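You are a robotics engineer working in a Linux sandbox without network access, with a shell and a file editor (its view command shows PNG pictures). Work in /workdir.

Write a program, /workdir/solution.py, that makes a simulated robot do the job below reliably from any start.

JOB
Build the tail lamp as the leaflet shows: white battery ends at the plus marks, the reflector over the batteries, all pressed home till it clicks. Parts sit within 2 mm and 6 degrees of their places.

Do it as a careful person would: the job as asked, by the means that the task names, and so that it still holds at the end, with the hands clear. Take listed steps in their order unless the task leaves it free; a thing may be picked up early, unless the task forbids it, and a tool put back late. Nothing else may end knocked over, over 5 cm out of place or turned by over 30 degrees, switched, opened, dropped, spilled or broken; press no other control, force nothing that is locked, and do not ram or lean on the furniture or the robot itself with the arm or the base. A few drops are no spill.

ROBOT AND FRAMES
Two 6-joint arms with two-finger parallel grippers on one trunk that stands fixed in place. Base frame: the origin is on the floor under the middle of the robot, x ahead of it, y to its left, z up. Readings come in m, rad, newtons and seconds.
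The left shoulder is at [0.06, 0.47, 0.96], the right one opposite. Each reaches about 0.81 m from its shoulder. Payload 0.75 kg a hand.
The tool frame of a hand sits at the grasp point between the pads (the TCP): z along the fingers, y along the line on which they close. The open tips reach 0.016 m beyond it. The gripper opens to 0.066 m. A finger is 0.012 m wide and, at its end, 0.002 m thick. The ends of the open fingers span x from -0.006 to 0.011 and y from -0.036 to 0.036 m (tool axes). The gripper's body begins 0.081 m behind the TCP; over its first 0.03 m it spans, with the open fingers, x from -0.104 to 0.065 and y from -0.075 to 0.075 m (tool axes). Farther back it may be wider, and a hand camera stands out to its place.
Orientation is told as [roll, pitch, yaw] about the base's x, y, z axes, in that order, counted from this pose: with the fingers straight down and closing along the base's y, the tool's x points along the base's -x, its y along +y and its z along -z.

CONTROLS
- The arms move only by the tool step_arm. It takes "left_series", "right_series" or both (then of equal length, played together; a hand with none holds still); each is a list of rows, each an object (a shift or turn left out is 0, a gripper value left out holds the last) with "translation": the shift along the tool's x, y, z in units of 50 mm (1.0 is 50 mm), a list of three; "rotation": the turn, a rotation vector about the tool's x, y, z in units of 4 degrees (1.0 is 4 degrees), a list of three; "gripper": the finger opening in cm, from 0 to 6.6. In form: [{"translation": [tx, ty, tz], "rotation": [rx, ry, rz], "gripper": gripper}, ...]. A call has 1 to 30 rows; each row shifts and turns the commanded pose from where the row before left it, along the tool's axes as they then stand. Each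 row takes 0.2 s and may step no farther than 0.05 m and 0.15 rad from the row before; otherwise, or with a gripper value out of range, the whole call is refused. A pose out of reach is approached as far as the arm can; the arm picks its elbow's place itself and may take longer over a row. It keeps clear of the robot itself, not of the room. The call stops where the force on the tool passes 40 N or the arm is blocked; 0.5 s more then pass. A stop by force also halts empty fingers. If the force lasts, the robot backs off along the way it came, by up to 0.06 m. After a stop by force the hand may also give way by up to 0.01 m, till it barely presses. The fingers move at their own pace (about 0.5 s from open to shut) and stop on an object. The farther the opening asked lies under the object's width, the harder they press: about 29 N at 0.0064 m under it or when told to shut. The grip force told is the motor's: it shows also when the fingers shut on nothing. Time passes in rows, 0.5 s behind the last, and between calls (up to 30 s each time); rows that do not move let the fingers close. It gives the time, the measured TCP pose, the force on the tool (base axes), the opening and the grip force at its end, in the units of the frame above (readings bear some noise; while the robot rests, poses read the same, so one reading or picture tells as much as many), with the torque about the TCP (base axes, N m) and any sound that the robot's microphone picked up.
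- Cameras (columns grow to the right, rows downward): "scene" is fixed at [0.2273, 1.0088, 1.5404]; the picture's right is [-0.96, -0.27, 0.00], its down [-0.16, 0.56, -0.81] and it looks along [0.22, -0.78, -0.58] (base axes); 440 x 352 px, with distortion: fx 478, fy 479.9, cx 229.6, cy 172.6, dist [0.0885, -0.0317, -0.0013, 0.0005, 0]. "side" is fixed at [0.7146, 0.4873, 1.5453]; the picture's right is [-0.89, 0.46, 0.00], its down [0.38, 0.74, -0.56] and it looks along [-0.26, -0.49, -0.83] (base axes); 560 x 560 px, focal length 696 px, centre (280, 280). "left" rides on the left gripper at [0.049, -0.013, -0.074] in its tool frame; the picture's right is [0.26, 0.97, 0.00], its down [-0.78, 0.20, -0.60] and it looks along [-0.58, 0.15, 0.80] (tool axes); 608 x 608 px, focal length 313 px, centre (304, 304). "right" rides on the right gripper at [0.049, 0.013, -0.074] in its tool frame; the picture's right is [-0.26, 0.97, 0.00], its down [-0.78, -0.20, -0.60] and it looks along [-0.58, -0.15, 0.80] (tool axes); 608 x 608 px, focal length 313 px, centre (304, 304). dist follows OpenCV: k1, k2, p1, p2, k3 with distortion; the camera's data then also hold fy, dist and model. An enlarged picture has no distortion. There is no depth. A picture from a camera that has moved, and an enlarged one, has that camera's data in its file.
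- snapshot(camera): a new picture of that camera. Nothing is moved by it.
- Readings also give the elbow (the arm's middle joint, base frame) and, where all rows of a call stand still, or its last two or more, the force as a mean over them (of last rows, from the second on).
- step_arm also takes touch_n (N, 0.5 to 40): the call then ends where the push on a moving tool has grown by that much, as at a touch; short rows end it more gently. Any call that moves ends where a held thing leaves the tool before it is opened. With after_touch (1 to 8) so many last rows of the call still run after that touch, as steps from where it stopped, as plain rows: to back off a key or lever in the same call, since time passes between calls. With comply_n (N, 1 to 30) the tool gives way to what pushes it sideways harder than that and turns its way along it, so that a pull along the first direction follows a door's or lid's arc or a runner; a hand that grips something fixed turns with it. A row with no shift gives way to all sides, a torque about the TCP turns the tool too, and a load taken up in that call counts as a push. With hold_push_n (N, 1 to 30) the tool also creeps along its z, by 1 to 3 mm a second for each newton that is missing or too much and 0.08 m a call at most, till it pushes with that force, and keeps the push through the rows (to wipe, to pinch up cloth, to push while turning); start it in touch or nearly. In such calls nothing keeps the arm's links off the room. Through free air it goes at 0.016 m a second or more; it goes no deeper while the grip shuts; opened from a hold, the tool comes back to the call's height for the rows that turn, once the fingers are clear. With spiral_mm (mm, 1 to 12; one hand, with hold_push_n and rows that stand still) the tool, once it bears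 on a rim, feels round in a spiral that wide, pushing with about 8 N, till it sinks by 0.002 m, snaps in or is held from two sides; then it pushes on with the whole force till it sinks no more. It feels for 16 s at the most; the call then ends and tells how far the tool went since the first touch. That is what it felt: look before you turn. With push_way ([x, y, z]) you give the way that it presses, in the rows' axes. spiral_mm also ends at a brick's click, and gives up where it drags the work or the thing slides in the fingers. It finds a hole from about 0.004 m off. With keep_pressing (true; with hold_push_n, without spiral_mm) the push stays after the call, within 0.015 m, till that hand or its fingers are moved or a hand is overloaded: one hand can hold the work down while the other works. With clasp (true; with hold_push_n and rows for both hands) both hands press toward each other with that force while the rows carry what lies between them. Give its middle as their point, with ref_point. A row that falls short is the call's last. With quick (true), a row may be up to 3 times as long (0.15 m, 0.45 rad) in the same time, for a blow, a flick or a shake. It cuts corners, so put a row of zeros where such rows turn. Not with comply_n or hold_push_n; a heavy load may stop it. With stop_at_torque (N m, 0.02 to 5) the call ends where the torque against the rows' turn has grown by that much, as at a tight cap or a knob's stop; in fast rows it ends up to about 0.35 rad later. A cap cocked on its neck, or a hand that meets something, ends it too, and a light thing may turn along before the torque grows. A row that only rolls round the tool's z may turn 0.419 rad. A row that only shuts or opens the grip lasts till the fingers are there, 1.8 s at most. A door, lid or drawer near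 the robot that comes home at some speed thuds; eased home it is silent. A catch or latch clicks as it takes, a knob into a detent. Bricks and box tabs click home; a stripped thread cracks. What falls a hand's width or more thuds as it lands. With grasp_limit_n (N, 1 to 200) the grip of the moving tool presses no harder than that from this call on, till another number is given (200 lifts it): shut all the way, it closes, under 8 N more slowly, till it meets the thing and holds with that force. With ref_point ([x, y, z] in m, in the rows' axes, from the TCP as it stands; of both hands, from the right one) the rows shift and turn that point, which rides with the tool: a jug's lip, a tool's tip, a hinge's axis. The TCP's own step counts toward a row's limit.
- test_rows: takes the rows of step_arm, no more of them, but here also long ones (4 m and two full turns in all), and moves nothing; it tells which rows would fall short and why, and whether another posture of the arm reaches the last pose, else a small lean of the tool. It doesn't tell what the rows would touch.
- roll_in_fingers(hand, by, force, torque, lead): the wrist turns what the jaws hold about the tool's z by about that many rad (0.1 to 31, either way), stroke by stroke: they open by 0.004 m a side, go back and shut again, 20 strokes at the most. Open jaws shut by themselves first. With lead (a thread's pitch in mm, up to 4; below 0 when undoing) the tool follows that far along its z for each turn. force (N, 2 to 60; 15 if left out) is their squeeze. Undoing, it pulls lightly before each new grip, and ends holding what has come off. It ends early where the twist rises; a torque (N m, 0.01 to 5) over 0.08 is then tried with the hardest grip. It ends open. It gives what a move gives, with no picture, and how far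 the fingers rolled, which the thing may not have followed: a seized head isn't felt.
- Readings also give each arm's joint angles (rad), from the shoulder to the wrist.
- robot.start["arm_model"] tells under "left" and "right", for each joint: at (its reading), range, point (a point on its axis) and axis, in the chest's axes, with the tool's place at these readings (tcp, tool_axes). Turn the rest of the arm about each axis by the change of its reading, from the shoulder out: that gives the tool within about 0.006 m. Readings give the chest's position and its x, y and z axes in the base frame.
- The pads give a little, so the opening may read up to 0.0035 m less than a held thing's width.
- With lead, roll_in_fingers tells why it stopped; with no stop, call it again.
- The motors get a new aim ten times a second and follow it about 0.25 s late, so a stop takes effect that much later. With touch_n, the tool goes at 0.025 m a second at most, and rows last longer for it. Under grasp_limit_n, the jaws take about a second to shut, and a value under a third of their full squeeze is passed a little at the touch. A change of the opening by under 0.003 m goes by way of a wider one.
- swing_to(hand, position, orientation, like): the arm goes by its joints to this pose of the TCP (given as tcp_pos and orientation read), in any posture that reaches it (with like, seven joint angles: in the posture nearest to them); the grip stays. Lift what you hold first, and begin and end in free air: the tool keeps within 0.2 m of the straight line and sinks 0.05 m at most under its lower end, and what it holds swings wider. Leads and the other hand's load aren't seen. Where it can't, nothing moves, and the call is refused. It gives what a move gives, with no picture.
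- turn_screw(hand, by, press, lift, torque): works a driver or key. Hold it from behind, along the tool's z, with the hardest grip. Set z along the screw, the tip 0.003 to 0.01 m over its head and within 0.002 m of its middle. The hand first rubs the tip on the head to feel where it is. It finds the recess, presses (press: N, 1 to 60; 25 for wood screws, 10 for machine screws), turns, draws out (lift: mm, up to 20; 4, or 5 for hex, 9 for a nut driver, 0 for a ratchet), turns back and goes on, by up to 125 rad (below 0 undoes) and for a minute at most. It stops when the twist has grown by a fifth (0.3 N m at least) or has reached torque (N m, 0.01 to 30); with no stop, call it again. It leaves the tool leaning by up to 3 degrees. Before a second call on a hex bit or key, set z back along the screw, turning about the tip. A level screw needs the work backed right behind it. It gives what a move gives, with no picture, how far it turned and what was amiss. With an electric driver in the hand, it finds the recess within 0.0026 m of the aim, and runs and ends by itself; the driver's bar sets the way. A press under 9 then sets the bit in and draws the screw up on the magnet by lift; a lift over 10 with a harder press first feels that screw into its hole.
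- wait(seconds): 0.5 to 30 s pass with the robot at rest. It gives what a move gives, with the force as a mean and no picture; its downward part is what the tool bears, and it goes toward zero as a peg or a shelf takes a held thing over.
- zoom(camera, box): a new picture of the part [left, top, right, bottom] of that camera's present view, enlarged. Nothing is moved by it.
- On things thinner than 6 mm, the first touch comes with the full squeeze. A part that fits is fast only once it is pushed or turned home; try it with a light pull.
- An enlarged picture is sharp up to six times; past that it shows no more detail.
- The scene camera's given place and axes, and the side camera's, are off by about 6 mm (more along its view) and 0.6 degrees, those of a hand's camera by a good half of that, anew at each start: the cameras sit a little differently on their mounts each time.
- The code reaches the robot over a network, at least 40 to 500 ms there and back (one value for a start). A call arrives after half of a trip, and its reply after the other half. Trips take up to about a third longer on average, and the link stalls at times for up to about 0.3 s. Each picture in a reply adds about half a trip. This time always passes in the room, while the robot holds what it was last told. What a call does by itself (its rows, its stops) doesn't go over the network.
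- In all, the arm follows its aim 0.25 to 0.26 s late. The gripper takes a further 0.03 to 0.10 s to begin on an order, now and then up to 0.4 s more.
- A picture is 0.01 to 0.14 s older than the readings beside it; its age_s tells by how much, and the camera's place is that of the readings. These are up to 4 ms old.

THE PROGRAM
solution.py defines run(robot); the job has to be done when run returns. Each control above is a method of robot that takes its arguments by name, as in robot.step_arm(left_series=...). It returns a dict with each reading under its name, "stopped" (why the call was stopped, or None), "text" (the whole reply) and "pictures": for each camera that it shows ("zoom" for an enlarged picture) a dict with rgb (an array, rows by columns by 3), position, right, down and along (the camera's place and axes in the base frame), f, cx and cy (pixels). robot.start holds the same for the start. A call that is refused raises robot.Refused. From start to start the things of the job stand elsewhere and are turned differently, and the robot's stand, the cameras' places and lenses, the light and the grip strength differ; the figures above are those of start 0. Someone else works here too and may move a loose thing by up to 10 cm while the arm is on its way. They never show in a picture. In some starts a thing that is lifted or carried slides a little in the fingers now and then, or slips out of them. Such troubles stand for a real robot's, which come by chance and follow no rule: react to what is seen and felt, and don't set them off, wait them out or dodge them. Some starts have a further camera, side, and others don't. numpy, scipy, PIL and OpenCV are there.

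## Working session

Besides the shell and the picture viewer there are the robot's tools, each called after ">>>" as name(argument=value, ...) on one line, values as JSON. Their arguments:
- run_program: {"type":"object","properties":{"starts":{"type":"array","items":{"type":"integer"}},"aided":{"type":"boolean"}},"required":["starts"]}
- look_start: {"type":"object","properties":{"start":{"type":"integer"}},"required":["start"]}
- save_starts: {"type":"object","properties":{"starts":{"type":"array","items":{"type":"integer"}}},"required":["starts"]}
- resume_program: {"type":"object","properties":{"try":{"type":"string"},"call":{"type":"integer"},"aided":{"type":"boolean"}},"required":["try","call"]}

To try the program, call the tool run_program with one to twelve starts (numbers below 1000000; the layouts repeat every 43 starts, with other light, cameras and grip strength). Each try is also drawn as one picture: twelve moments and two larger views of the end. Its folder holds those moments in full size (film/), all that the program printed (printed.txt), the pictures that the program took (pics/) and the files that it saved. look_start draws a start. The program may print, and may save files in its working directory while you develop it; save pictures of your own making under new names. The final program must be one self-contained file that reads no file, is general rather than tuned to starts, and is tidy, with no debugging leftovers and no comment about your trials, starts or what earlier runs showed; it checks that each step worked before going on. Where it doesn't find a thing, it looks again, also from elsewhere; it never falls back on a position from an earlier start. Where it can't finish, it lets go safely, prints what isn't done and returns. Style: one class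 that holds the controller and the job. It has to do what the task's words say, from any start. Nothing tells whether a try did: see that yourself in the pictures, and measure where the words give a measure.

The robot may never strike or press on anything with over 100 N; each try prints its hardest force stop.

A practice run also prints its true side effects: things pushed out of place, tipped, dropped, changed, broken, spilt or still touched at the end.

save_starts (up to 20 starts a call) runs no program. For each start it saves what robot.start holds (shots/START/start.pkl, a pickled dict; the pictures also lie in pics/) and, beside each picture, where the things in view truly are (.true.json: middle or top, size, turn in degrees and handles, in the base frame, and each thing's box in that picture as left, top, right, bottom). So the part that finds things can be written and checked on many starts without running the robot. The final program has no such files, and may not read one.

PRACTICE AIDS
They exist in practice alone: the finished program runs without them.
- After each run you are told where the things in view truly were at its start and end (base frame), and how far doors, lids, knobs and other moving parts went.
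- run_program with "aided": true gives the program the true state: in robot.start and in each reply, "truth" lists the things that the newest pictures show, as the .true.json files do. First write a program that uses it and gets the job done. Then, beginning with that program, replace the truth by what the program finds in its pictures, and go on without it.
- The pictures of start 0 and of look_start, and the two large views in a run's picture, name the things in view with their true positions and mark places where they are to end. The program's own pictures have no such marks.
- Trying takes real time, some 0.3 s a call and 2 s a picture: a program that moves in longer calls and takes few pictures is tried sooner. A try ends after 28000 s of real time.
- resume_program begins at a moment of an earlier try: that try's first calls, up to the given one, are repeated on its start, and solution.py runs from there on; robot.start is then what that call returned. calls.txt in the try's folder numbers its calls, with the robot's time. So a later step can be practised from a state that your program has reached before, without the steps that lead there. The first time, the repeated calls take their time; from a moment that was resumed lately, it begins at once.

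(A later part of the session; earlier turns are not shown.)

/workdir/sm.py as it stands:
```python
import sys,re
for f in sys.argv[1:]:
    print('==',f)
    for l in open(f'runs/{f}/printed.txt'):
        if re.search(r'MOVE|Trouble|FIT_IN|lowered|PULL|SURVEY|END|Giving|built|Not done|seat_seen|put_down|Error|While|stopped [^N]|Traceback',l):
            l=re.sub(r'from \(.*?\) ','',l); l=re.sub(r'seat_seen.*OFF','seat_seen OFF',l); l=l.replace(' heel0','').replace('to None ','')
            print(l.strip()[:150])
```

>>> run_program(starts=[3,6,7,8,9,10])

```text
start 3: the program ran to its end; ended at 1561 s after 551 calls; force stops 0; side effects: none; picture: runs/022_start3/film.png
truly, at the start (base frame, m): lamp base middle [0.514, -0.001, 0.749], turned -126.0 degrees; mirror block middle [0.264, -0.202, 0.745], turned -172.0 degrees; white seal middle [0.37, 0.046, 0.759], turned -110.0 degrees; green battery middle [0.355, -0.23, 0.757], turned -94.0 degrees; green battery middle [0.4, -0.233, 0.757], turned 86.0 degrees; circuit board middle [0.302, 0.107, 0.763], turned -110.0 degrees; red lens middle [0.494, -0.223, 0.753], turned -108.0 degrees; red reflector middle [0.281, 0.046, 0.761], turned -110.0 degrees; ribbed board middle [0.377, -0.231, 0.748], turned -94.0 degrees; ribbed board middle [0.336, 0.058, 0.749], turned -110.0 degrees; dome nut middle [0.526, 0.283, 0.756], turned -90.0 degrees; leaflet middle [0.723, -0.023, 0.873], turned -96.0 degrees; dome nut middle [0.526, 0.347, 0.756], turned -90.0 degrees; pedal end plate middle [0.576, 0.315, 0.759], turned -90.0 degrees; amber reflector middle [0.63, 0.283, 0.78], turned 0.0 degrees
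truly, at the end (base frame, m): lamp base middle [0.359, 0.048, 0.767], turned 83.0 degrees; mirror block middle [0.363, 0.083, 0.778], turned 82.0 degrees; white seal middle [0.347, 0.052, 0.774], turned -91.0 degrees; green battery middle [0.343, 0.027, 0.772], turned 82.0 degrees; green battery middle [0.369, 0.024, 0.773], turned 82.0 degrees; circuit board middle [0.363, 0.077, 0.776], turned 82.0 degrees; red lens middle [0.494, -0.223, 0.753], turned -108.0 degrees; red reflector middle [0.282, 0.054, 0.761], turned -109.0 degrees; ribbed board middle [0.38, -0.231, 0.748], turned -94.0 degrees; dust cap middle [0.498, 0.47, 0.75], turned -90.0 degrees; dome nut middle [0.526, 0.347, 0.756], turned -90.0 degrees; dome nut middle [0.526, 0.283, 0.756], turned -90.0 degrees; pedal end plate middle [0.576, 0.315, 0.759], turned -90.0 degrees; ribbed board middle [0.337, 0.067, 0.749], turned -109.0 degrees; amber reflector middle [0.63, 0.347, 0.78], turned 0.0 degrees; peg board middle [0.608, 0.315, 0.752], turned -90.0 degrees
17/1701 0.08/1785 0.12/1597 | 
 497   cand base 0.43/1157 0.21/1333 0.09/1590 0.12/1594 | (358 51 760.0 83°)0.88
 499 SURVEY base(359 50 755.2 83°) table 741.8 clock 1408.0
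 499 MOVE seal left x0 yaw0 lean16 heel0 w58 from (366 36 758.6 70°) to None clock 1408.0
 502   sight base far True 0.30/1407[ 0.1  0.6  4.6 -1.6 -0.2  0.4] 0.20/1383[ 1.2  7.1  0.3  2.1  1.9 -0.9] (358 50 759.8 84°)
 504   sight seal far False 0.12/585[-5.7  8.7  1.2 -0.4  0.4  0.4] 0.26/598[-4.8 -0.7 -2.6  2.1  0.5 -0.9] (366 36 758.6 70°)
 506   sight seal far False 0.17/509[-2.2  8.9 -0.3 -1.5  0.3 -0.8] 0.29/540[-0.3 -1.2 -2.6  1.2  0.6 -0.8] (366 36 758.6 70°)
Trouble: the seal is not where it was.
 508    grip 74.1 -> 66.1
 509       tip [368.3  34.8 884.6] F [ 0.5  0.9 -5. ]
 512   cand seal 0.58/777 | (350 52 762.3 89°)0.96
 520   cand seal 0.50/744 | (350 54 763.3 90°)0.83
 524 SURVEY seal(350 53 760.7 90°) table 741.8 clock 1475.0
 524 MOVE seal left x0 yaw180 lean16 heel0 w58 from (350 53 760.7 -90°) to None clock 1475.0
 528   sight base far False 0.30/1348[ 0.5 -0.2  7.4 -1.6  1.2  0.2] 0.17/1487[-1.3  3.1  2.  -1.8 -0.8  3.9] (358 50 752.3 83°)
 530   sight base far True 0.35/1332[-0.2 -0.5  7.7 -1.9 -0.5  0. ] 0.21/1381[-4.8  2.   6.2 -2.7 -0.   4.5] (359 49 759.9 83°)
 533   sight seal far False 0.34/578[ 4.8 -0.8  5.6  0.3 -2.2 -0.3] 0.28/671[-2.2  0.1  6.7  0.1 -2.5 -0.5] (350 53 760.7 -90°)
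 535   sight seal far True 0.41/554[ 7.6 -1.5 -0.8 -0.2 -2.1 -0.3] 0.34/643[-4.  -0.6 -0.6  0.6 -2.1 -0.4] (348 45 759.7 -91°)
 537   sight seal near False 0.18/596[ 0.4 -0.1  1.7 -0.3  0.5 -0.5] 0.15/668[-0.5 -0.8  0.7  1.1 -2.2  0.2] (348 45 759.7 -91°)
Trouble: the seal can't be made out from close by.
 539    grip 74.1 -> 66.1
 540       tip [349.4  45.9 799.4] F [ 0.2  1.2 -4.9]
 540 MOVE seal right x0 yaw180 lean24 heel0 w58 from (348 45 759.7 89°) to None clock 1527.6
 543   sight base far True 0.35/1257[ 1.2 -0.2 11.7 -0.5 -0.6  0.4] 0.17/1297[-2.4  4.6  4.6  0.3 -0.7  4.3] (359 51 758.1 84°)
 545   sight seal far False 0.35/524[ 0.2 -0.7 -1.5  1.5  1.2 -0. ] 0.29/645[ 0.6  0.7  4.2 -2.   0.7  0.3] (348 45 759.7 89°)
 547   sight seal far False 0.38/481[-0.5 -1.   0.3 -0.6  1.3  0.1] 0.38/530[ 4.1 -0.1 -0.4 -0.3  2.7 -0.5] (348 45 759.7 89°)
Trouble: the seal is not where it was.
 549    grip 73.8 -> 65.8
 550       tip [348.8  46.6 883.6] F [ 0.1 -0.8 -4.7]
Giving up: the seal could not be fitted.
Not done: seal, lens, reflector.
 551 END clock 1561.0

start 6: the program ran to its end; ended at 1306 s after 538 calls; force stops 0; side effects: none; picture: runs/022_start6/film.png
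truly, at the start (base frame, m): lamp base middle [0.596, 0.017, 0.749], turned 139.0 degrees; mirror block middle [0.406, 0.2, 0.745], turned 171.0 degrees; white seal middle [0.575, 0.261, 0.759], turned -57.0 degrees; green battery middle [0.379, -0.093, 0.757], turned -111.0 degrees; green battery middle [0.421, -0.109, 0.757], turned 69.0 degrees; circuit board middle [0.486, 0.244, 0.763], turned -57.0 degrees; red lens middle [0.548, -0.129, 0.753], turned -95.0 degrees; red reflector middle [0.521, 0.19, 0.761], turned -57.0 degrees; ribbed board middle [0.4, -0.101, 0.748], turned -111.0 degrees; ribbed board middle [0.545, 0.241, 0.749], turned -57.0 degrees
truly, at the end (base frame, m): lamp base middle [0.371, 0.058, 0.749], turned -139.0 degrees; mirror block middle [0.344, 0.036, 0.759], turned -139.0 degrees; white seal middle [0.371, 0.058, 0.746], turned 41.0 degrees; green battery middle [0.38, 0.083, 0.754], turned -139.0 degrees; green battery middle [0.397, 0.063, 0.754], turned -139.0 degrees; circuit board middle [0.349, 0.039, 0.757], turned -139.0 degrees; red lens middle [0.371, 0.058, 0.761], turned -139.0 degrees; red reflector middle [0.391, 0.075, 0.775], turned -139.0 degrees; ribbed board middle [0.545, 0.241, 0.749], turned -57.0 degrees; ribbed board middle [0.399, -0.101, 0.748], turned -110.0 degrees; dome nut middle [0.626, 0.383, 0.756], turned -90.0 degrees; dome nut middle [0.626, 0.447, 0.756], turned -90.0 degrees; dust cap middle [0.598, 0.57, 0.75], turned -90.0 degrees
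  home True 1 [ 0.4 -0.5 -0.1 -0.4  0.4  0.2] q3 0.97
 490       rel [ 2.7  0.8  3.6  3.1 -2.6 -0.3] F [-3.9 -7.4  0.7] want [-0.9  0.   0.   0.  16.4  0. ] got [ 0.7  1.6 -4.2  1.  23.   0.3]
 491       rel [ 2.3  0.4  3.3  2.9 -2.6 -0.4] F [-2.8 -4.4  5.8] want [0.  4.6 0.  0.  0.  0. ] got [-0.3  0.8 -0.5  2.2 -2.5  0.7]
 492       rel [ 3.4 -0.2  1.2 -0.3  0.4 -0.1] F [ 5.9 13.6 -2.7] want [ -14.6  -56.   133.6   27.8 -140.9  -14.3] got [ -12.3  -57.8  134.6   28.1 -147.2   -9.7]
 493   cmp 0.63/633[-0.   0.   0.1  0.   0.2  0. ] 0.48/243[-1.   0.3 -0.  -0.  -0.1 -0.2] REL [ 0.9 -0.3  1.3 -0.2  0.7  0.1]
 493   lowered [ 0.9 -0.3  1.3]
      [call 494 heard snap stopped None ]
 494    bear 6 z 746.5 [ 1.7  0.3 11.1]
 497    grip 64.0 -> 64.5
 498       tip [353.   48.4 779.7] F [ 1.1  4.7 -4.8]
 499  FIT_IN None seated True clock 1221.3
 499 MOVE reflector left x0 yaw-90 lean-0 heel0 w52 from (514 194 757.0 -57°) to None clock 1221.3
 502   sight base far True 0.54/904[ 4.1 -0.7  0.7 -0.7 -0.4  0.5] 0.14/907[ 6.7 -0.2 -1.5  2.8 -0.   3. ] (367 61 739.6 -139°)
 504   sight reflector far True 0.59/239[-0.2  0.1  0.3 -0.4  0.3 -0. ] 0.59/239[-0.2  0.1  0.3 -0.3  0.1  3.4] (514 195 757.4 -57°)
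 506   sight reflector near True 0.60/239[ 0.6  0.2 -0.2  0.1 -0.2  0. ] (514 194 757.1 -57°)
 507    home True 1 [-0.2 -0.4 -0.3 -0.1 -0.   0.2] q3 1.18
 508       tip [513.5 194.  762.6] F [ 0.5 -0.5  3.2]
 509    home True 1 [ 0.3  0.7 -0.6 -0.2  0.3 -0.2] q3 1.20
 510    grip 0.0 -> 50.8
 512   held 0.63/207[-0.1 -0.1  0.1  0.1  0.5 -0.1] width 50.8
 514   cmp 0.71/207[ 0.1 -0.  -0.1 -0.2  0.1  0. ] 0.46/534[ 0.3  0.3 -0.1  0.1 -0.1  0. ] REL [-1.2 -1.5 15.2 -0.3  0.6  0.3]
 525    home False 10 [ 0.6 -0.2  0.4 -0.5 -0.4 -0.2] q3 1.32
 526   cmp 0.47/527[ 0.1 -0.2  0.1 -0.  -0.1 -0. ] REL [-0.7  1.6  5.2  0.5  0.5  0.2]
 528    home True 2 [-0.2 -0.   0.4 -0.5 -0.3  0.1] q3 1.32
 529   cmp 0.46/519[-0.3  0.1  0.1  0.   0.1  0. ] REL [ 0.5  1.1  5.2  0.4  0.2 -0.1]
 530       rel [ 0.6 -0.8  0.9  0.1  0.2 -0.1] F [-2.7  3.4  4.7] want [ 0.  13.5  0.   0.   0.   0. ] got [ 0.3  5.3  5.7  0.2 -5.1  1. ]
 531   cmp 0.45/499[ 0.2 -0.2 -0.2 -0.  -0.  -0. ] REL [ 0.4 -0.6  1.2  0.1  0.2 -0.1]
 531   lowered [ 0.4 -0.6  1.2]
      [call 532 heard snap stopped None ]
 532    bear 6 z 770.8 [ 0.2 -0.9  8.5]
 535    grip 58.0 -> 58.0
 536       tip [383.5  79.8 795.9] F [ 0.3 -0.8 -4.6]
 537  FIT_IN None seated True clock 1301.2
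The lamp is built.
 538 END clock 1306.2

start 7: the program ran to its end; ended at 1059 s after 433 calls; force stops 0; side effects: none; picture: runs/022_start7/film.png
truly, at the start (base frame, m): lamp base middle [0.502, 0.04, 0.749], turned -102.0 degrees; mirror block middle [0.299, 0.005, 0.745], turned 159.0 degrees; white seal middle [0.51, 0.207, 0.759], turned -94.0 degrees; green battery middle [0.285, -0.096, 0.757], turned -114.0 degrees; green battery middle [0.326, -0.114, 0.757], turned 66.0 degrees; circuit board middle [0.429, 0.247, 0.763], turned -94.0 degrees; red lens middle [0.478, -0.113, 0.753], turned -135.0 degrees; red reflector middle [0.424, 0.183, 0.761], turned -94.0 degrees; ribbed board middle [0.305, -0.105, 0.748], turned -114.0 degrees; ribbed board middle [0.474, 0.21, 0.749], turned -94.0 degrees
truly, at the end (base frame, m): lamp base middle [0.36, 0.021, 0.749], turned -107.0 degrees; mirror block middle [0.35, -0.013, 0.759], turned 74.0 degrees; white seal middle [0.36, 0.021, 0.746], turned -106.0 degrees; green battery middle [0.354, 0.047, 0.755], turned -106.0 degrees; green battery middle [0.379, 0.039, 0.754], turned -107.0 degrees; circuit board middle [0.352, -0.007, 0.757], turned -106.0 degrees; red lens middle [0.36, 0.021, 0.761], turned -107.0 degrees; red reflector middle [0.367, 0.046, 0.775], turned -107.0 degrees; dome nut middle [0.526, 0.383, 0.756], turned -90.0 degrees; dome nut middle [0.526, 0.447, 0.756], turned -90.0 degrees; ribbed board middle [0.474, 0.21, 0.749], turned -94.0 degrees; dust cap middle [0.498, 0.57, 0.75], turned -90.0 degrees; ribbed board middle [0.307, -0.106, 0.748], turned -114.0 degrees; pedal end plate middle [0.576, 0.415, 0.759], turned -90.0 degrees; peg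 board middle [0.608, 0.415, 0.752], turned -90.0 degrees; amber reflector middle [0.63, 0.383, 0.78], turned 0.0 degrees
. 1. 0. 0. 0. 0.] got [ 0.3  1.5  4.6  0.5 -8.1  0.2]
 392       rel [-3.5  1.1  3.7 -2.1 -0.6 -0.2] F [0.6 3.1 1.3] want [ 0.  -2.6  0.   0.   0.   0. ] got [-0.5 -4.1  5.3  1.5 -8.4  0.1]
 392    home True 3 [ 2.7  0.1  0.5 -0.1 -0.5  0.2] q3 0.99
 393       rel [ 0.5  1.2  3.1 -2.5 -1.4 -0.4] F [ 7.9 10.1  0.5] want [ 1.3  0.   0.   0.  26.3  0. ] got [-3.  -0.8  3.   2.  12.8 -0.6]
 394       rel [-0.7  1.   2.6 -2.6 -1.1 -0.4] F [0.4 1.4 2.7] want [0. 4. 0. 0. 0. 0.] got [-0.   0.1  2.1  3.1 -7.7 -1.1]
 395       rel [1.  0.6 1.3 0.  0.3 0.3] F [ 8.4 11.3 -2.6] want [ 17.  -32.3  74.6 -41.9 -73.8  21.7] got [ 14.4 -37.3  80.4 -38.5 -79.9  11.9]
 396   cmp 0.50/637[-0.  0. -0.  0. -0. -0.] 0.24/235[-0.5 -0.2  0.1  0.  -0.1  0. ] 0.24/235[-0.5 -0.2  0.1  0.  -0.1  0. ] REL [ 0.5  0.2  1.3 -0.   0.4  0.3]
 396   lowered [0.5 0.2 1.3]
      [call 397 heard snap stopped None ]
 397    bear 6 z 746.5 [1.1 1.6 8.3]
 400    grip 64.0 -> 64.3
 401       tip [361.7  18.7 783.8] F [ 0.8  2.5 -4.8]
 402  FIT_IN None seated True clock 986.0
 402 MOVE reflector left x0 yaw-90 lean-0 heel0 w52 from (425 181 756.9 -94°) to None clock 986.0
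 405   sight base far True 0.55/911[ 0.8  0.6 -1.6 -0.  -0.2  0.4] 0.55/911[-1.9 -1.2 -1.6 -0.1  0.1 -1.5] (363 20 738.0 -107°)
 407   sight reflector far True 0.61/241[-1.5  0.9 -0.1 -0.4  0.   0.3] 0.62/241[ 1.6  1.  -0.1 -0.4  0.2 -3.9] (426 183 756.8 -94°)
 409   sight reflector near True 0.58/241[-0.3 -0.4 -0.2  0.   0.  -0.1] (425 183 756.7 -94°)
 411    home True 2 [-0.9 -0.6 -0.1  0.5  0.3 -0.5] q3 1.55
 412       tip [425.6 183.4 761. ] F [ 1.6 -1.4  2.3]
 413    grip 0.0 -> 50.7
 415   held 0.69/208[-0.2  0.3  0.8  0.1  0.8 -0.2] width 50.7
 417   cmp 0.69/208[ 0.  -0.  -0.  -0.1  0.   0. ] 0.54/522[-0.2 -0.2 -0.5 -0.6 -0.1 -0. ] REL [-3.  -2.4 12.7  0.   0.7  0.2]
 418    home True 1 [-0.3 -2.1 -0.4 -0.8 -0.2 -0.2] q3 1.20
 424    home True 5 [-0.2 -0.3 -1.1 -0.1 -0.3 -0.1] q3 1.19
 425   cmp 0.51/549[0.3 0.5 0.4 0.5 0.  0.1] REL [ 0.6  1.1  6.4 -0.4  0.3  0. ]
      [call 426 heard snap stopped None ]
 426       rel [-0.1 -0.5  0.2 -0.9  0.6  0.1] F [-3.9  5.9  4. ] want [ 0.  15.4  0.   0.   0.   0. ] got [ 0.  12.4 -1.3  1.7 -1.3  0.1]
 427   cmp 0.54/567[-0.3 -0.5 -0.2 -0.4  0.1  0.1] REL [ 0.1 -0.1  0.3 -0.6  0.4  0. ]
 427   lowered [ 0.1 -0.1  0.3]
 430    grip 58.0 -> 57.7
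 431       tip [368.8  46.1 795.6] F [ 0.6 -0.4 -4.4]
 432  FIT_IN None seated True clock 1053.6
The lamp is built.
 433 END clock 1058.9

start 8: the program ran to its end; ended at 811 s after 336 calls; force stops 0; side effects: none; picture: runs/022_start8/film.png
truly, at the start (base frame, m): lamp base middle [0.552, 0.091, 0.749], turned 75.0 degrees; mirror block middle [0.298, -0.123, 0.745], turned 84.0 degrees; white seal middle [0.392, 0.126, 0.759], turned -58.0 degrees; green battery middle [0.344, -0.041, 0.757], turned -92.0 degrees; green battery middle [0.389, -0.042, 0.757], turned 88.0 degrees; circuit board middle [0.302, 0.111, 0.763], turned -58.0 degrees; red lens middle [0.543, -0.059, 0.753], turned 40.0 degrees; red reflector middle [0.336, 0.056, 0.761], turned -58.0 degrees; ribbed board middle [0.366, -0.041, 0.748], turned -92.0 degrees; ribbed board middle [0.361, 0.107, 0.749], turned -58.0 degrees
truly, at the end (base frame, m): lamp base middle [0.447, 0.216, 0.749], turned 121.0 degrees; mirror block middle [0.429, 0.246, 0.759], turned -58.0 degrees; white seal middle [0.446, 0.216, 0.746], turned -59.0 degrees; green battery middle [0.47, 0.203, 0.755], turned 120.0 degrees; green battery middle [0.447, 0.189, 0.754], turned 121.0 degrees; circuit board middle [0.432, 0.241, 0.757], turned 121.0 degrees; red lens middle [0.447, 0.216, 0.761], turned 121.0 degrees; red reflector middle [0.46, 0.193, 0.775], turned -59.0 degrees; dome nut middle [0.526, 0.433, 0.756], turned -90.0 degrees; dome nut middle [0.526, 0.497, 0.756], turned -90.0 degrees; ribbed board middle [0.361, 0.107, 0.749], turned -58.0 degrees; pedal end plate middle [0.576, 0.465, 0.759], turned -90.0 degrees; dust cap middle [0.498, 0.62, 0.75], turned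 -90.0 degrees; amber reflector middle [0.63, 0.433, 0.78], turned 0.0 degrees; peg board middle [0.608, 0.465, 0.752], turned -90.0 degrees; amber reflector middle [0.63, 0.497, 0.78], turned 0.0 degrees
0.1]
 296       rel [ 0.3 -0.3  4.5  2.6 -2.4  0.1] F [-5.4  3.4  3.6] want [ 0. 11.  0.  0.  0.  0.] got [ 0.5  9.4  1.1 -5.5  3.1  8.4]
 296    home True 1 [-1.1 -0.7 -0.1 -0.3  1.2 -0.1] q3 1.81
 297       rel [ 1.4 -0.5  4.7  2.9 -2.7  0.6] F [ 1.9 -0.2 -0.2] want [ 0.7  0.   0.   0.  10.7  0. ] got [-1.4 -0.5 -1.8 -2.7  7.6 11.5]
 298       rel [ 1.   0.2  3.5  2.9 -2.9  0.6] F [-4.5  3.1  4.8] want [0.  8.7 0.  0.  0.  0. ] got [ 2.4  3.9 -2.8 -3.3  1.3  5. ]
 299       rel [ 0.7  0.8  1.5 -0.   0.3  0.3] F [ 7.2 -2.6 -2.5] want [   9.5  -23.9   80.    22.6 -122.8  -42.2] got [  10.1  -23.6   73.6   23.  -122.   -35.6]
 300   cmp 0.59/638[-0.1 -0.   0.1 -0.   0.3  0. ] 0.36/243[-0.5 -0.3  0.1  0.1 -0.   0.6] REL [ 0.4  0.3  1.5 -0.2  0.5 -0.3]
 300   lowered [0.4 0.3 1.5]
      [call 301 heard snap stopped None ]
 301    bear 6 z 747.5 [-2.5  1.3 10.2]
 304    grip 64.0 -> 64.3
 305       tip [441.6 225.5 784.9] F [ 2.8 -0.4 -5.4]
 306  FIT_IN None seated True clock 746.2
 306 MOVE reflector left x0 yaw0 lean-0 heel0 w44 from (337 52 758.0 122°) to None clock 746.2
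 308   sight base far True 0.67/565[ 4.   3.7 -1.  -0.1 -0.3 -0.7] 0.54/568[ 8.3  1.2 -1.  -0.1  0.4  0.5] (449 211 739.0 120°)
 310   sight reflector far True 0.68/231[-0.  -1.  -0.3 -0.3 -0.1  0.1] 0.68/231[ 0.  -1.  -0.3 -0.2 -0.1  1.8] (338 53 757.8 122°)
 312    home True 1 [-0.9  1.6  1.   0.1  0.2 -0.3] q3 1.36
 313   sight reflector near True 0.65/231[0.  0.3 0.1 0.2 0.  0. ] (337 53 757.8 122°)
 314    grip 58.0 -> 58.1
 315    home True 1 [-0.   0.3  1.2  0.3  0.  -0.2] q3 1.36
 316       tip [338.2  53.4 762.7] F [-0.8  0.6  3.9]
 317    grip 0.0 -> 42.7
 319   held 0.66/197[-0.2 -0.   0.6  0.3  0.2 -0.1] width 42.7
 321   cmp 0.58/198[ 0.   0.  -0.  -0.2 -0.1  0. ] 0.66/162[-0.4 -0.   0.2 -0.1  0.2 -0. ] REL [ 1.4  0.9 14.9  0.1 -0.1  0.4]
 326    home True 4 [ 0.6  0.1 -1.8 -0.2  0.2 -0.2] q3 1.41
 327   cmp 0.66/190[ 0.  -0.2  0.1  0.  -0.   0. ] REL [-1.8 -0.3  7.4  0.2 -0.2  0.2]
 328       rel [ 0.2 -0.   1.   0.3 -0.8  0.2] F [-1.6  0.3  3.4] want [ 0.  18.6  0.   0.   0.   0. ] got [ 0.3 12.3  1.3 -3.3 -4.3  1.6]
 329   cmp 0.67/167[-0.2 -0.  -0.2  0.  -0.2  0.1] REL [ 0.5  0.1  1.3  0.3 -0.6  0. ]
 329   lowered [0.5 0.1 1.3]
      [call 330 heard snap stopped None ]
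 330    bear 6 z 771.4 [ 4.6 -2.   8.7]
 333    grip 50.0 -> 50.0
 334       tip [462.1 190.8 796.3] F [ 0.2 -0.4 -4.7]
 335  FIT_IN None seated True clock 806.3
The lamp is built.
 336 END clock 810.7

start 9: the program ran to its end; ended at 1938 s after 750 calls; force stops 0; side effects: none; picture: runs/022_start9/film.png
truly, at the start (base frame, m): lamp base middle [0.529, 0.061, 0.749], turned 172.0 degrees; mirror block middle [0.296, 0.125, 0.745], turned -143.0 degrees; white seal middle [0.559, 0.233, 0.759], turned -90.0 degrees; green battery middle [0.319, -0.029, 0.757], turned -111.0 degrees; green battery middle [0.361, -0.045, 0.757], turned 69.0 degrees; circuit board middle [0.475, 0.267, 0.763], turned -90.0 degrees; red lens middle [0.521, -0.052, 0.753], turned 13.0 degrees; red reflector middle [0.475, 0.203, 0.761], turned -90.0 degrees; ribbed board middle [0.34, -0.037, 0.748], turned -111.0 degrees; ribbed board middle [0.523, 0.233, 0.749], turned -90.0 degrees; dome nut middle [0.576, 0.383, 0.756], turned -90.0 degrees; pedal end plate middle [0.626, 0.415, 0.759], turned -90.0 degrees; amber reflector middle [0.68, 0.383, 0.78], turned 0.0 degrees; peg board middle [0.658, 0.415, 0.752], turned -90.0 degrees
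truly, at the end (base frame, m): lamp base middle [0.375, 0.083, 0.749], turned 63.0 degrees; mirror block middle [0.39, 0.114, 0.76], turned -117.0 degrees; white seal middle [0.375, 0.083, 0.746], turned 63.0 degrees; green battery middle [0.376, 0.057, 0.755], turned 61.0 degrees; green battery middle [0.352, 0.069, 0.754], turned 64.0 degrees; circuit board middle [0.388, 0.109, 0.758], turned 63.0 degrees; red lens middle [0.53, -0.041, 0.753], turned 12.0 degrees; red reflector middle [0.475, 0.203, 0.761], turned -90.0 degrees; ribbed board middle [0.337, -0.035, 0.748], turned -110.0 degrees; ribbed board middle [0.523, 0.233, 0.749], turned -90.0 degrees
^^^^^^^^^^^^^^^^^^^^
SystemError: call limit

During handling of the above exception, another exception occurred:

Traceback (most recent call last):
  File "solution.py", line 1692, in run
    try: b.build()
         ~~~~~~~^^
  File "solution.py", line 1598, in build
    self.do_step()
    ~~~~~~~~~~~~^^
  File "solution.py", line 1582, in do_step
    if not self.attempt(self.advance):
           ~~~~~~~~~~~~^^^^^^^^^^^^^^
  File "solution.py", line 1571, in attempt
    action(*arguments)
    ~~~~~~^^^^^^^^^^^^
  File "solution.py", line 1531, in advance
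    self.survey()
    ~~~~~~~~~~~^^
  File "solution.py", line 1653, in new
    r=old(self,*a,**k); return r
  File "solution.py", line 1141, in survey
    found[name] += self.candidates(arm, view, part, lenient=attempt > 0 or len(self.ground) > 0)
                   ~~~~~~~~~~~~~~~^^^^^^^^^^^^^^^^^^^^^^^^^^^^^^^^^^^^^^^^^^^^^^^^^^^^^^^^^^^^^^
  File "solution.py", line 1655, in new
    if after: after(self,r,*a,**k)
              ~~~~~^^^^^^^^^^^^^^^
  File "solution.py", line 1660, in <lambda>
    hook('candidates',after=lambda b,r,arm,v,part,lenient:(lambda t:D.fits.clear() or (t and say('  cand',part.name,t,'|',' '.join('%s%.2f'%(P(c.pose),c.worth) for c in r))))(' '.join('%.2f/%d'%(x[2].score,x[2].count) for x in D.fits)))
                                                          ~~~~~~~~~~~~~~~~~~~~~~~~~~~~~~~~~~~~~~~~~~~~~~~~~~~~~~~~~~~~~~~~~~~~~~~~~~~~~~~~~~~~~~~~~~~~~~~~~~~~~~~~~~~~~~~~~~~~^^^^^^^^^^^^^^^^^^^^^^^^^^^^^^^^^^^^^^^^^^^^^^^^^^^^^^^^^^^^^
  File "solution.py", line 1660, in <lambda>
    hook('candidates',after=lambda b,r,arm,v,part,lenient:(lambda t:D.fits.clear() or (t and say('  cand',part.name,t,'|',' '.join('%s%.2f'%(P(c.pose),c.worth) for c in r))))(' '.join('%.2f/%d'%(x[2].score,x[2].count) for x in D.fits)))
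                                                                                                                          ~~~~~~~~^^^^^^^^^^^^^^^^^^^^^^^^^^^^^^^^^^^^^^^^^
  File "solution.py", line 1660, in <genexpr>
    hook('candidates',after=lambda b,r,arm,v,part,lenient:(lambda t:D.fits.clear() or (t and say('  cand',part.name,t,'|',' '.join('%s%.2f'%(P(c.pose),c.worth) for c in r))))(' '.join('%.2f/%d'%(x[2].score,x[2].count) for x in D.fits)))
                                                                                                                                               ^^^^^^
AttributeError: 'str' object has no attribute 'pose'

 751 END clock 1937.7

start 10: the program ran to its end; ended at 840 s after 374 calls; force stops 0; side effects: none; picture: runs/022_start10/film.png
truly, at the start (base frame, m): lamp base middle [0.464, 0.051, 0.749], turned -26.0 degrees; mirror block middle [0.286, 0.063, 0.745], turned 95.0 degrees; white seal middle [0.456, 0.206, 0.759], turned -88.0 degrees; green battery middle [0.364, -0.067, 0.757], turned -87.0 degrees; green battery middle [0.409, -0.065, 0.757], turned 93.0 degrees; circuit board middle [0.371, 0.238, 0.763], turned -88.0 degrees; red lens middle [0.523, -0.056, 0.753], turned -180.0 degrees; red reflector middle [0.373, 0.174, 0.761], turned -88.0 degrees; ribbed board middle [0.42, 0.205, 0.749], turned -88.0 degrees; ribbed board middle [0.386, -0.066, 0.748], turned -87.0 degrees; dome nut middle [0.526, 0.383, 0.756], turned -90.0 degrees; dome nut middle [0.526, 0.447, 0.756], turned -90.0 degrees; pedal end plate middle [0.576, 0.415, 0.759], turned -90.0 degrees; amber reflector middle [0.63, 0.383, 0.78], turned 0.0 degrees; leaflet middle [0.71, 0.038, 0.873], turned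 -86.0 degrees; peg board middle [0.608, 0.415, 0.752], turned -90.0 degrees
truly, at the end (base frame, m): lamp base middle [0.379, 0.056, 0.749], turned -141.0 degrees; mirror block middle [0.353, 0.034, 0.759], turned 39.0 degrees; white seal middle [0.379, 0.056, 0.746], turned -141.0 degrees; green battery middle [0.389, 0.081, 0.754], turned -141.0 degrees; green battery middle [0.406, 0.061, 0.754], turned -141.0 degrees; circuit board middle [0.357, 0.038, 0.757], turned -141.0 degrees; red lens middle [0.379, 0.056, 0.761], turned -141.0 degrees; red reflector middle [0.4, 0.073, 0.775], turned -140.0 degrees; ribbed board middle [0.42, 0.205, 0.749], turned -88.0 degrees; dome nut middle [0.526, 0.383, 0.756], turned -90.0 degrees; dome nut middle [0.526, 0.447, 0.756], turned -90.0 degrees; dust cap middle [0.498, 0.57, 0.75], turned -90.0 degrees; pedal end plate middle [0.576, 0.415, 0.759], turned -90.0 degrees; peg board middle [0.608, 0.415, 0.752], turned -90.0 degrees; amber reflector middle [0.63, 0.383, 0.78], turned 0.0 degrees; ribbed board middle [0.388, -0.066, 0.748], turned -87.0 degrees
.1  0.1 -0.1  0.   0.3] q3 1.14
 321       rel [-1.4 -0.3  4.1  2.7 -2.1 -0.8] F [-0.9 -0.6  0.1] want [-0.6  0.   0.   0.  28.   0. ] got [ 0.   0.6 -6.5  3.2 24.3  1.7]
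 322       rel [-1.9 -0.3  3.3  2.7 -2.2 -1.2] F [-1.8 -3.4  3.3] want [0.  5.5 0.  0.  0.  0. ] got [ 0.3  5.2 -8.1 -0.6  5.4  8.2]
 323       rel [-1.6 -0.7  1.1 -0.2  0.4  0. ] F [ 3.7  9.4 -1.9] want [ -16.6  -39.4  104.4   27.4 -125.7  -26.8] got [ -15.   -39.4  103.    26.5 -132.6  -23.5]
 324   cmp 0.55/627[-0.  0.  0.  0.  0.  0.] 0.41/243[-1.3  0.1  0.1  0.   0.1  0.1] REL [ 0.2  0.   1.  -0.3  0.3 -0.1]
 324   lowered [ 1.3 -0.1  1. ]
      [call 325 heard snap stopped None ]
 325    bear 6 z 743.1 [2.6 6.  9.4]
 328    grip 64.0 -> 64.2
 329       tip [372.5  46.  780.6] F [ 1.1  1.8 -4.6]
 330  FIT_IN None seated True clock 745.0
 330 MOVE reflector left x0 yaw-90 lean-0 heel0 w52 from (382 173 751.9 -89°) to None clock 745.0
 333   sight base far True 0.55/919[ 3.2  2.5 -0.6  0.8 -0.5 -0.3] 0.20/923[ 4.4 -0.6 -1.1  0.5  0.1  5.9] (387 54 734.7 -141°)
 335   sight reflector far True 0.65/240[ 2.3 -0.   1.4  0.1  0.   0.1] 0.65/240[-0.7  0.1  1.4  0.1  0.   1.6] (382 171 753.3 -88°)
 337   sight reflector near True 0.58/240[-0.4 -0.4 -0.3  0.1 -0.   0.1] (382 171 753.1 -88°)
 338       tip [381.9 171.9 757.7] F [ 2.  -1.2  2.9]
 339    grip 0.0 -> 51.0
 341   held 0.67/209[-0.1  0.2  0.1  0.1  0.8  0.4] width 51.0
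 343   cmp 0.74/209[ 0. -0. -0. -0.  0. -0.] 0.53/478[-0.5 -0.6 -0.3 -0.4  0.1 -0.1] REL [-1.3 -4.4 12.6 -0.3 -0.1  0.3]
 344    home True 1 [ 0.8 -1.4 -0.9 -0.6 -0.2  0.1] q3 1.20
 355    home False 10 [ 0.1 -1.3 -0.4  0.2  0.2  0.1] q3 1.17
 356   cmp 0.52/575[-0.1  0.1 -0.   0.4 -0.1  0.1] REL [ 0.   2.8  6.1 -0.7 -0.1 -0.2]
 361    home True 5 [ 0.3 -0.4 -0.3  0.1  0.  -0. ] q3 1.19
 362   cmp 0.53/563[ 0.3  0.3 -0.1  0.1 -0.   0. ] REL [-0.6  1.4  6.1 -0.2 -0.   0. ]
 365    home True 3 [-0.1  0.3  0.5  0.5  0.3 -0.1] q3 1.19
 366   cmp 0.53/575[-0.1 -0.   0.1  0.   0.  -0. ] REL [ 0.2  0.9  5.1 -0.5 -0.3  0.1]
      [call 367 heard snap stopped None ]
 367       rel [-0.1 -0.1  0.4 -0.9 -0.2  0.1] F [-7.2  7.2  5. ] want [ 0. 13.  0.  0.  0.  0.] got [ 0.  10.5 -3.1 -1.4  0.  -0.2]
 368   cmp 0.55/576[-0.1 -0.2  0.1 -0.2 -0.1 -0.2] REL [ 0.1 -0.1  0.3 -0.7 -0.1  0.2]
 368   lowered [ 0.1 -0.1  0.3]
 371    grip 58.0 -> 57.9
 372       tip [407.2  71.2 789.7] F [-0.6  0.4 -4.9]
 373  FIT_IN None seated True clock 835.1
The lamp is built.
 374 END clock 839.9
```

```bash
cd /workdir && python3 sm.py 022_start3 022_start9
```

```text
== 022_start3
42 SURVEY base(513 8 740.4 -125°) battery(357 -224 758.6 -93°) battery(402 -225 758.3 88°) circuit board(300 111 758.3 -109°) mirror block(266 -198 74
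42 MOVE base right x15 yaw0 lean24 w58 to (300 -39 740.9 160°) clock 90.0
52  put_down (300 -39 740.9 160°)
64 MOVE battery right x0 yaw0 lean-0 w14 clock 149.3
89   lowered [-0.4 -0.   2. ]
95  FIT_IN None seated True clock 215.7
95 MOVE battery right x0 yaw180 lean-0 w14 clock 215.7
120   lowered [-0.5 -0.2  3.8]
126  FIT_IN None seated True clock 281.9
126 MOVE circuit board left x0 yaw-90 lean-0 w38 clock 281.9
154   lowered [ 0.5 -0.1  1.3]
160  FIT_IN None seated True clock 355.9
160 MOVE mirror block right x0 yaw90 lean-0 w22 clock 355.9
182   lowered [-0.2 -0.4  0.6]
185   seat_seen OFF [-0.2 -0.3  0.   0.   0.   0.1]
190   seat_seen OFF [-0.2 -0.5  0.1 -0.  -0.   0.1]
190  FIT_IN None seated True clock 419.5
190 MOVE seal left x0 yaw0 lean8 w58 clock 419.5
218   lowered [-1.4  0.2  5.6]
228   lowered [-1.1  0.   5.3]
237   lowered [-1.4  2.1  5.5]
247   lowered [1.6 0.2 5.1]
262   lowered [-1.3  2.2  5.7]
276   lowered [-2.8  1.2  6.1]
298   lowered [0.  0.5 9.1]
299  FIT_IN raised seated False clock 818.9
Trouble: the seal didn't go home.
299  put_down (368 49 760.0 71°)
313 MOVE seal left x0 yaw0 lean-0 w58 clock 846.5
349   lowered [-1.9  2.2  6.7]
363   lowered [0.8 0.2 4.1]
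366   seat_seen OFF None
368  FIT_IN raised seated False clock 1043.6
Trouble: the lamp is not where it was.
368  put_down (368 49 760.0 71°)
405 SURVEY base(368 47 746.1 70°) table 741.5 clock 1134.7
405 MOVE seal left x0 yaw180 lean-0 w58 clock 1134.7
Trouble: the seal can't be made out from close by.
416 MOVE seal left x0 yaw0 lean-8 w58 clock 1171.1
Trouble: the seal can't be made out from close by.
425 MOVE seal left x0 yaw180 lean8 w58 clock 1189.3
Trouble: the seal can't be made out from close by.
440 MOVE seal left x0 yaw180 lean-8 w58 clock 1235.7
Trouble: the base is not where it was.
470 SURVEY base(359 54 742.5 83°) table 741.8 clock 1326.8
470 MOVE seal right x0 yaw180 lean16 w58 clock 1326.8
Trouble: the base is not where it was.
499 SURVEY base(359 50 755.2 83°) table 741.8 clock 1408.0
499 MOVE seal left x0 yaw0 lean16 w58 clock 1408.0
Trouble: the seal is not where it was.
524 SURVEY seal(350 53 760.7 90°) table 741.8 clock 1475.0
524 MOVE seal left x0 yaw180 lean16 w58 clock 1475.0
Trouble: the seal can't be made out from close by.
540 MOVE seal right x0 yaw180 lean24 w58 clock 1527.6
Trouble: the seal is not where it was.
Giving up: the seal could not be fitted.
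Not done: seal, lens, reflector.
551 END clock 1561.0
== 022_start9
52 SURVEY base(535 50 738.2 171°) battery(365 -54 755.7 69°) battery(323 -37 755.7 -110°) circuit board(482 257 755.4 -91°) mirror block(301 117 737.9
52 MOVE base left x30 yaw0 lean16 w58 to (387 61 738.1 60°) clock 105.3
63  put_down (387 61 738.1 60°)
75 MOVE battery right x0 yaw180 lean16 w14 clock 174.3
114   lowered [-0.8 -0.1  5.7]
121  FIT_IN None seated True clock 285.0
121 MOVE battery left x0 yaw0 lean-0 w14 clock 285.0
145   lowered [0.3 0.  4.2]
151  FIT_IN None seated True clock 362.9
151 MOVE circuit board left x0 yaw180 lean-0 w38 clock 362.9
180   lowered [0.4 0.4 1.3]
186  FIT_IN None seated True clock 448.2
186 MOVE mirror block left x0 yaw90 lean-0 w22 clock 448.2
206   lowered [-0.3 -0.   3.2]
209   seat_seen OFF [ 0.1  0.2  0.2 -0.1 -0.   0.5]
214   seat_seen OFF [ 0.3  0.1  0.1 -0.  -0.   0.3]
214  FIT_IN None seated True clock 503.7
214 MOVE seal left x0 yaw0 lean-0 w58 clock 503.7
237   lowered [-0.1  0.3  4.4]
248   lowered [ 0.1 -2.1  6.6]
260   lowered [-1.4 -2.7  6.3]
270   lowered [-0.4 -0.7  7.2]
287   lowered [-4.  -4.1 12. ]
308   lowered [-3.5 -3.6 10.4]
340   lowered [1.5 0.9 5.4]
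341  FIT_IN raised seated False clock 860.0
Trouble: the seal didn't go home.
341  put_down (564 231 757.5 89°)
358 MOVE seal left x0 yaw180 lean-0 w58 clock 894.9
390   lowered [0.2 0.3 2.4]
393   seat_seen OFF [-0.3 -0.9  0.  -0.   0.   0.5]
398   seat_seen OFF [ 0.2 -0.4  0.3  0.1 -0.   0.2]
398  FIT_IN None seated True clock 997.2
398 MOVE lens right x-18 yaw180 lean16 w58 clock 997.2
413  FIT_IN raised seated False clock 1042.1
Trouble: the lamp is not where it was.
413  put_down (525 -56 737.7 12°)
451 SURVEY base(378 78 739.6 61°) table 738.6 clock 1136.8
451 MOVE lens right x0 yaw180 lean24 w58 clock 1136.8
467   lowered raised
467  FIT_IN raised seated False clock 1172.4
Trouble: the lamp is not where it was.
467  put_down (527 -54 738.4 13°)
504 SURVEY base(379 79 739.6 61°) table 738.9 clock 1266.2
504 MOVE lens right x-18 yaw180 lean24 w58 clock 1266.2
518   lowered raised
518  FIT_IN raised seated False clock 1300.1
Trouble: the lamp is not where it was.
518  put_down (527 -51 738.8 12°)
553 SURVEY base(378 79 740.5 61°) table 739.5 clock 1406.2
553 MOVE lens right x0 yaw180 lean32 w58 clock 1406.2
571   lowered raised
571  FIT_IN raised seated False clock 1449.9
Trouble: the lamp is not where it was.
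571  put_down (527 -50 739.5 12°)
606 SURVEY base(378 79 740.9 61°) table 740.2 clock 1554.0
606 MOVE lens right x-18 yaw180 lean32 w58 clock 1554.0
619  FIT_IN raised seated False clock 1590.9
Trouble: the lamp is not where it was.
619  put_down (529 -47 740.5 12°)
654 SURVEY base(378 78 741.3 61°) table 740.8 clock 1698.1
654 MOVE lens right x0 yaw180 lean24 w58 clock 1698.1
673   lowered raised
673  FIT_IN raised seated False clock 1742.4
Trouble: the lamp is not where it was.
673  put_down (532 -47 741.1 12°)
709 SURVEY base(379 82 742.0 62°) table 741.2 clock 1845.9
709 MOVE lens right x-18 yaw180 lean24 w58 clock 1845.9
733   lowered raised
733  FIT_IN raised seated False clock 1902.0
Trouble: the lamp is not where it was.
733  put_down (533 -46 741.2 12°)
751 SURVEY baseNone table 741.2 clock 1937.7
Traceback (most recent call last):
if D.n>D.limit: raise SystemError('call limit')
SystemError: call limit
Traceback (most recent call last):
AttributeError: 'str' object has no attribute 'pose'
751 END clock 1937.7
```

```bash
cd /workdir && python3 sm.py 022_start6 022_start7 022_start8 022_start10
```

```text
== 022_start6
46 SURVEY base(590 22 736.2 139°) battery(415 -105 753.4 70°) battery(373 -89 753.5 -110°) circuit board(476 248 753.6 -56°) mirror block(397 204 735.
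46 MOVE base left x30 yaw0 lean32 w58 to (370 40 736.0 80°) clock 98.5
61  put_down (370 40 736.0 80°)
70 MOVE battery right x0 yaw180 lean8 w14 clock 168.2
96   lowered [-0.6 -0.2  5. ]
103  FIT_IN None seated True clock 248.7
103 MOVE battery right x0 yaw0 lean-8 w14 clock 248.7
133   lowered [-0.3  0.2  4.8]
140  FIT_IN None seated True clock 334.3
140 MOVE base left x0 yaw0 lean-0 w58 to (385 40 738.8 -140°) clock 334.3
153  put_down (385 40 738.8 -140°)
163 MOVE circuit board left x0 yaw-90 lean-0 w38 clock 392.4
189   lowered [-0.1 -0.4  1.5]
195  FIT_IN None seated True clock 467.9
195 MOVE mirror block left x0 yaw-90 lean-0 w22 clock 467.9
216   lowered [0.7 1.  1.4]
219   seat_seen OFF [ 0.2 -0.3  0.1 -0.  -0.   0.9]
224   seat_seen OFF [ 0.3 -0.4  0.1  0.   0.   0.8]
224  FIT_IN None seated True clock 528.7
224 MOVE seal left x0 yaw180 lean-0 w58 clock 528.7
255   lowered [0.3 1.1 6.7]
274   lowered [ 2.2 -0.2  3.7]
284   lowered [1.4 0.2 4.4]
296   lowered [-1.8  1.2  6.9]
313   lowered [-0.4  1.7  6.7]
323   lowered [1.8 3.3 6.8]
350   lowered [ 2.9  3.6 10.3]
351  FIT_IN raised seated False clock 858.7
Trouble: the seal didn't go home.
351  put_down (567 267 758.1 -57°)
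364 MOVE seal left x0 yaw0 lean-0 w58 clock 883.7
388   lowered [0.2 0.  3. ]
391   seat_seen OFF [ 0.4 -0.1 -0.   0.  -0.   0. ]
396   seat_seen OFF [ 0.  -0.3  0.4 -0.2  0.1 -0. ]
396  FIT_IN None seated True clock 962.0
396 MOVE lens right x18 yaw0 lean16 w58 clock 962.0
428   lowered [-5.7 -7.   6.9]
444   lowered [ 0.2 -4.6  4.3]
462   lowered [-6.5 -1.5  3.9]
474   lowered [ 1.9 -0.5  1.4]
493   lowered [ 0.9 -0.3  1.3]
499  FIT_IN None seated True clock 1221.3
499 MOVE reflector left x0 yaw-90 lean-0 w52 clock 1221.3
531   lowered [ 0.4 -0.6  1.2]
537  FIT_IN None seated True clock 1301.2
The lamp is built.
538 END clock 1306.2
== 022_start7
58 SURVEY base(503 36 739.9 -102°) battery(327 -119 757.6 66°) battery(286 -100 757.4 -113°) circuit board(428 244 756.7 -94°) mirror block(299 -0 739
58 MOVE base left x-30 yaw180 lean24 w58 to (371 1 739.7 -100°) clock 114.2
73  put_down (371 1 739.7 -100°)
83 MOVE battery right x0 yaw180 lean-8 w14 clock 189.9
111   lowered [-0.6 -0.1  4.4]
117  FIT_IN None seated True clock 274.5
117 MOVE battery right x0 yaw0 lean8 w14 clock 274.5
141   lowered [-0.7  0.5  4.8]
147  FIT_IN None seated True clock 340.7
147 MOVE circuit board left x0 yaw180 lean8 w38 clock 340.7
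173   lowered [-0.3 -0.4  1.2]
179  FIT_IN None seated True clock 416.6
179 MOVE mirror block right x0 yaw-90 lean-0 w22 clock 416.6
208   lowered [-0.2  0.1  0.7]
211   seat_seen OFF [ 0.1  0.3  0.1 -0.  -0.   0.4]
216   seat_seen OFF [-0.   0.5  0.1  0.  -0.   0.8]
216  FIT_IN None seated True clock 502.5
216 MOVE seal left x0 yaw180 lean-0 w58 clock 502.5
245   lowered [1.3 0.2 5.6]
255   lowered [-0.7 -0.   2. ]
258   seat_seen OFF [ 0.9 -0.6  0.4  0.2  0.2  0. ]
263   seat_seen OFF [-0.5 -0.3  0.2  0.1  0.1  0.1]
263  FIT_IN None seated True clock 619.2
263 MOVE lens right x0 yaw0 lean8 w58 clock 619.2
306   lowered [-1.  -1.6  4.3]
337   lowered [-2.  -0.5  4.1]
353   lowered [-5.5 -0.4  3.8]
378   lowered [-6.1  3.9  6.3]
396   lowered [0.5 0.2 1.3]
402  FIT_IN None seated True clock 986.0
402 MOVE reflector left x0 yaw-90 lean-0 w52 clock 986.0
427   lowered [ 0.1 -0.1  0.3]
432  FIT_IN None seated True clock 1053.6
The lamp is built.
433 END clock 1058.9
== 022_start8
54 SURVEY base(552 85 741.5 75°) battery(388 -47 759.0 88°) battery(343 -45 759.0 -92°) circuit board(302 106 758.9 -58°) mirror block(297 -128 741.4 
54 MOVE base left x53 yaw90 lean16 w2 to (457 204 741.5 120°) clock 113.2
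65  put_down (457 204 741.5 120°)
78 MOVE battery left x0 yaw0 lean16 w14 clock 186.0
103   lowered [ 0.2 -0.   5.4]
110  FIT_IN None seated True clock 264.5
110 MOVE battery left x0 yaw0 lean-8 w14 clock 264.5
132   lowered [ 2.4  1.7 11.2]
141   lowered [-0.5  0.5  4.8]
147  FIT_IN None seated True clock 349.3
147 MOVE circuit board left x0 yaw90 lean-0 w38 clock 349.3
175   lowered [ 0.2 -0.   1.4]
181  FIT_IN None seated True clock 429.9
181 MOVE mirror block left x0 yaw180 lean32 w37 clock 429.9
207   lowered [1.3 0.2 7.9]
215   lowered [ 0.2 -0.4  0.1]
218   seat_seen OFF [ 0.  -0.4  0.   0.  -0.1  0.4]
223   seat_seen OFF [ 0.4 -0.5  0.1  0.  -0.1  0.2]
223  FIT_IN None seated True clock 531.7
223 MOVE seal left x0 yaw0 lean-0 w58 clock 531.7
246   lowered [0.1 0.7 2.8]
249   seat_seen OFF [ 0.2  0.5  0.3 -0.1 -0.  -0. ]
254   seat_seen OFF [ 0.2  0.6  0.3 -0.1  0.  -0. ]
254  FIT_IN None seated True clock 612.2
254 MOVE lens right x-18 yaw180 lean24 w58 to (457 -6 739.4 100°) clock 612.2
265  put_down (457 -6 739.4 100°)
276 MOVE lens left x18 yaw0 lean16 w58 clock 670.1
300   lowered [0.4 0.3 1.5]
306  FIT_IN None seated True clock 746.2
306 MOVE reflector left x0 yaw0 lean-0 w44 clock 746.2
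329   lowered [0.5 0.1 1.3]
335  FIT_IN None seated True clock 806.3
The lamp is built.
336 END clock 810.7
== 022_start10
53 SURVEY base(474 46 738.8 -26°) battery(416 -69 756.3 93°) battery(371 -71 756.2 -87°) circuit board(380 233 755.7 -89°) mirror block(294 59 737.9 9
53 MOVE base left x0 yaw180 lean8 w58 to (395 57 738.3 -140°) clock 107.9
64  put_down (395 57 738.3 -140°)
75 MOVE battery left x0 yaw0 lean32 w14 clock 165.2
102   lowered [0.4 0.2 5.2]
108  FIT_IN None seated True clock 247.8
108 MOVE battery left x0 yaw180 lean24 w14 clock 247.8
130   lowered [-0.9  0.2  4.4]
136  FIT_IN None seated True clock 309.7
136 MOVE circuit board left x0 yaw-90 lean-0 w38 clock 309.7
158   lowered [-0.3 -0.2  1.4]
164  FIT_IN None seated True clock 364.9
164 MOVE mirror block left x0 yaw-90 lean-0 w22 clock 364.9
195   lowered [-0.4 -0.1  0.9]
198   seat_seen OFF [-0.5 -0.3  0.1 -0.   0.  -0.1]
203   seat_seen OFF [-0.4 -0.3  0.1  0.1 -0.   0.1]
203  FIT_IN None seated True clock 439.1
203 MOVE seal left x0 yaw180 lean-0 w58 clock 439.1
232   lowered [ 0.2 -0.2  1. ]
235   seat_seen OFF [ 0.1 -0.3  0.5  0.1  0.1  0. ]
240   seat_seen OFF [ 0.2 -0.2  0.1  0.   0.   0.1]
240  FIT_IN None seated True clock 529.0
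240 MOVE lens right x18 yaw0 lean24 w58 clock 529.0
271   lowered [-5.3 -0.2  5.4]
289   lowered [-6.8 -1.5  3.5]
306   lowered [-1.7 -2.6  4. ]
324   lowered [ 1.3 -0.1  1. ]
330  FIT_IN None seated True clock 745.0
330 MOVE reflector left x0 yaw-90 lean-0 w52 clock 745.0
368   lowered [ 0.1 -0.1  0.3]
373  FIT_IN None seated True clock 835.1
The lamp is built.
374 END clock 839.9
```

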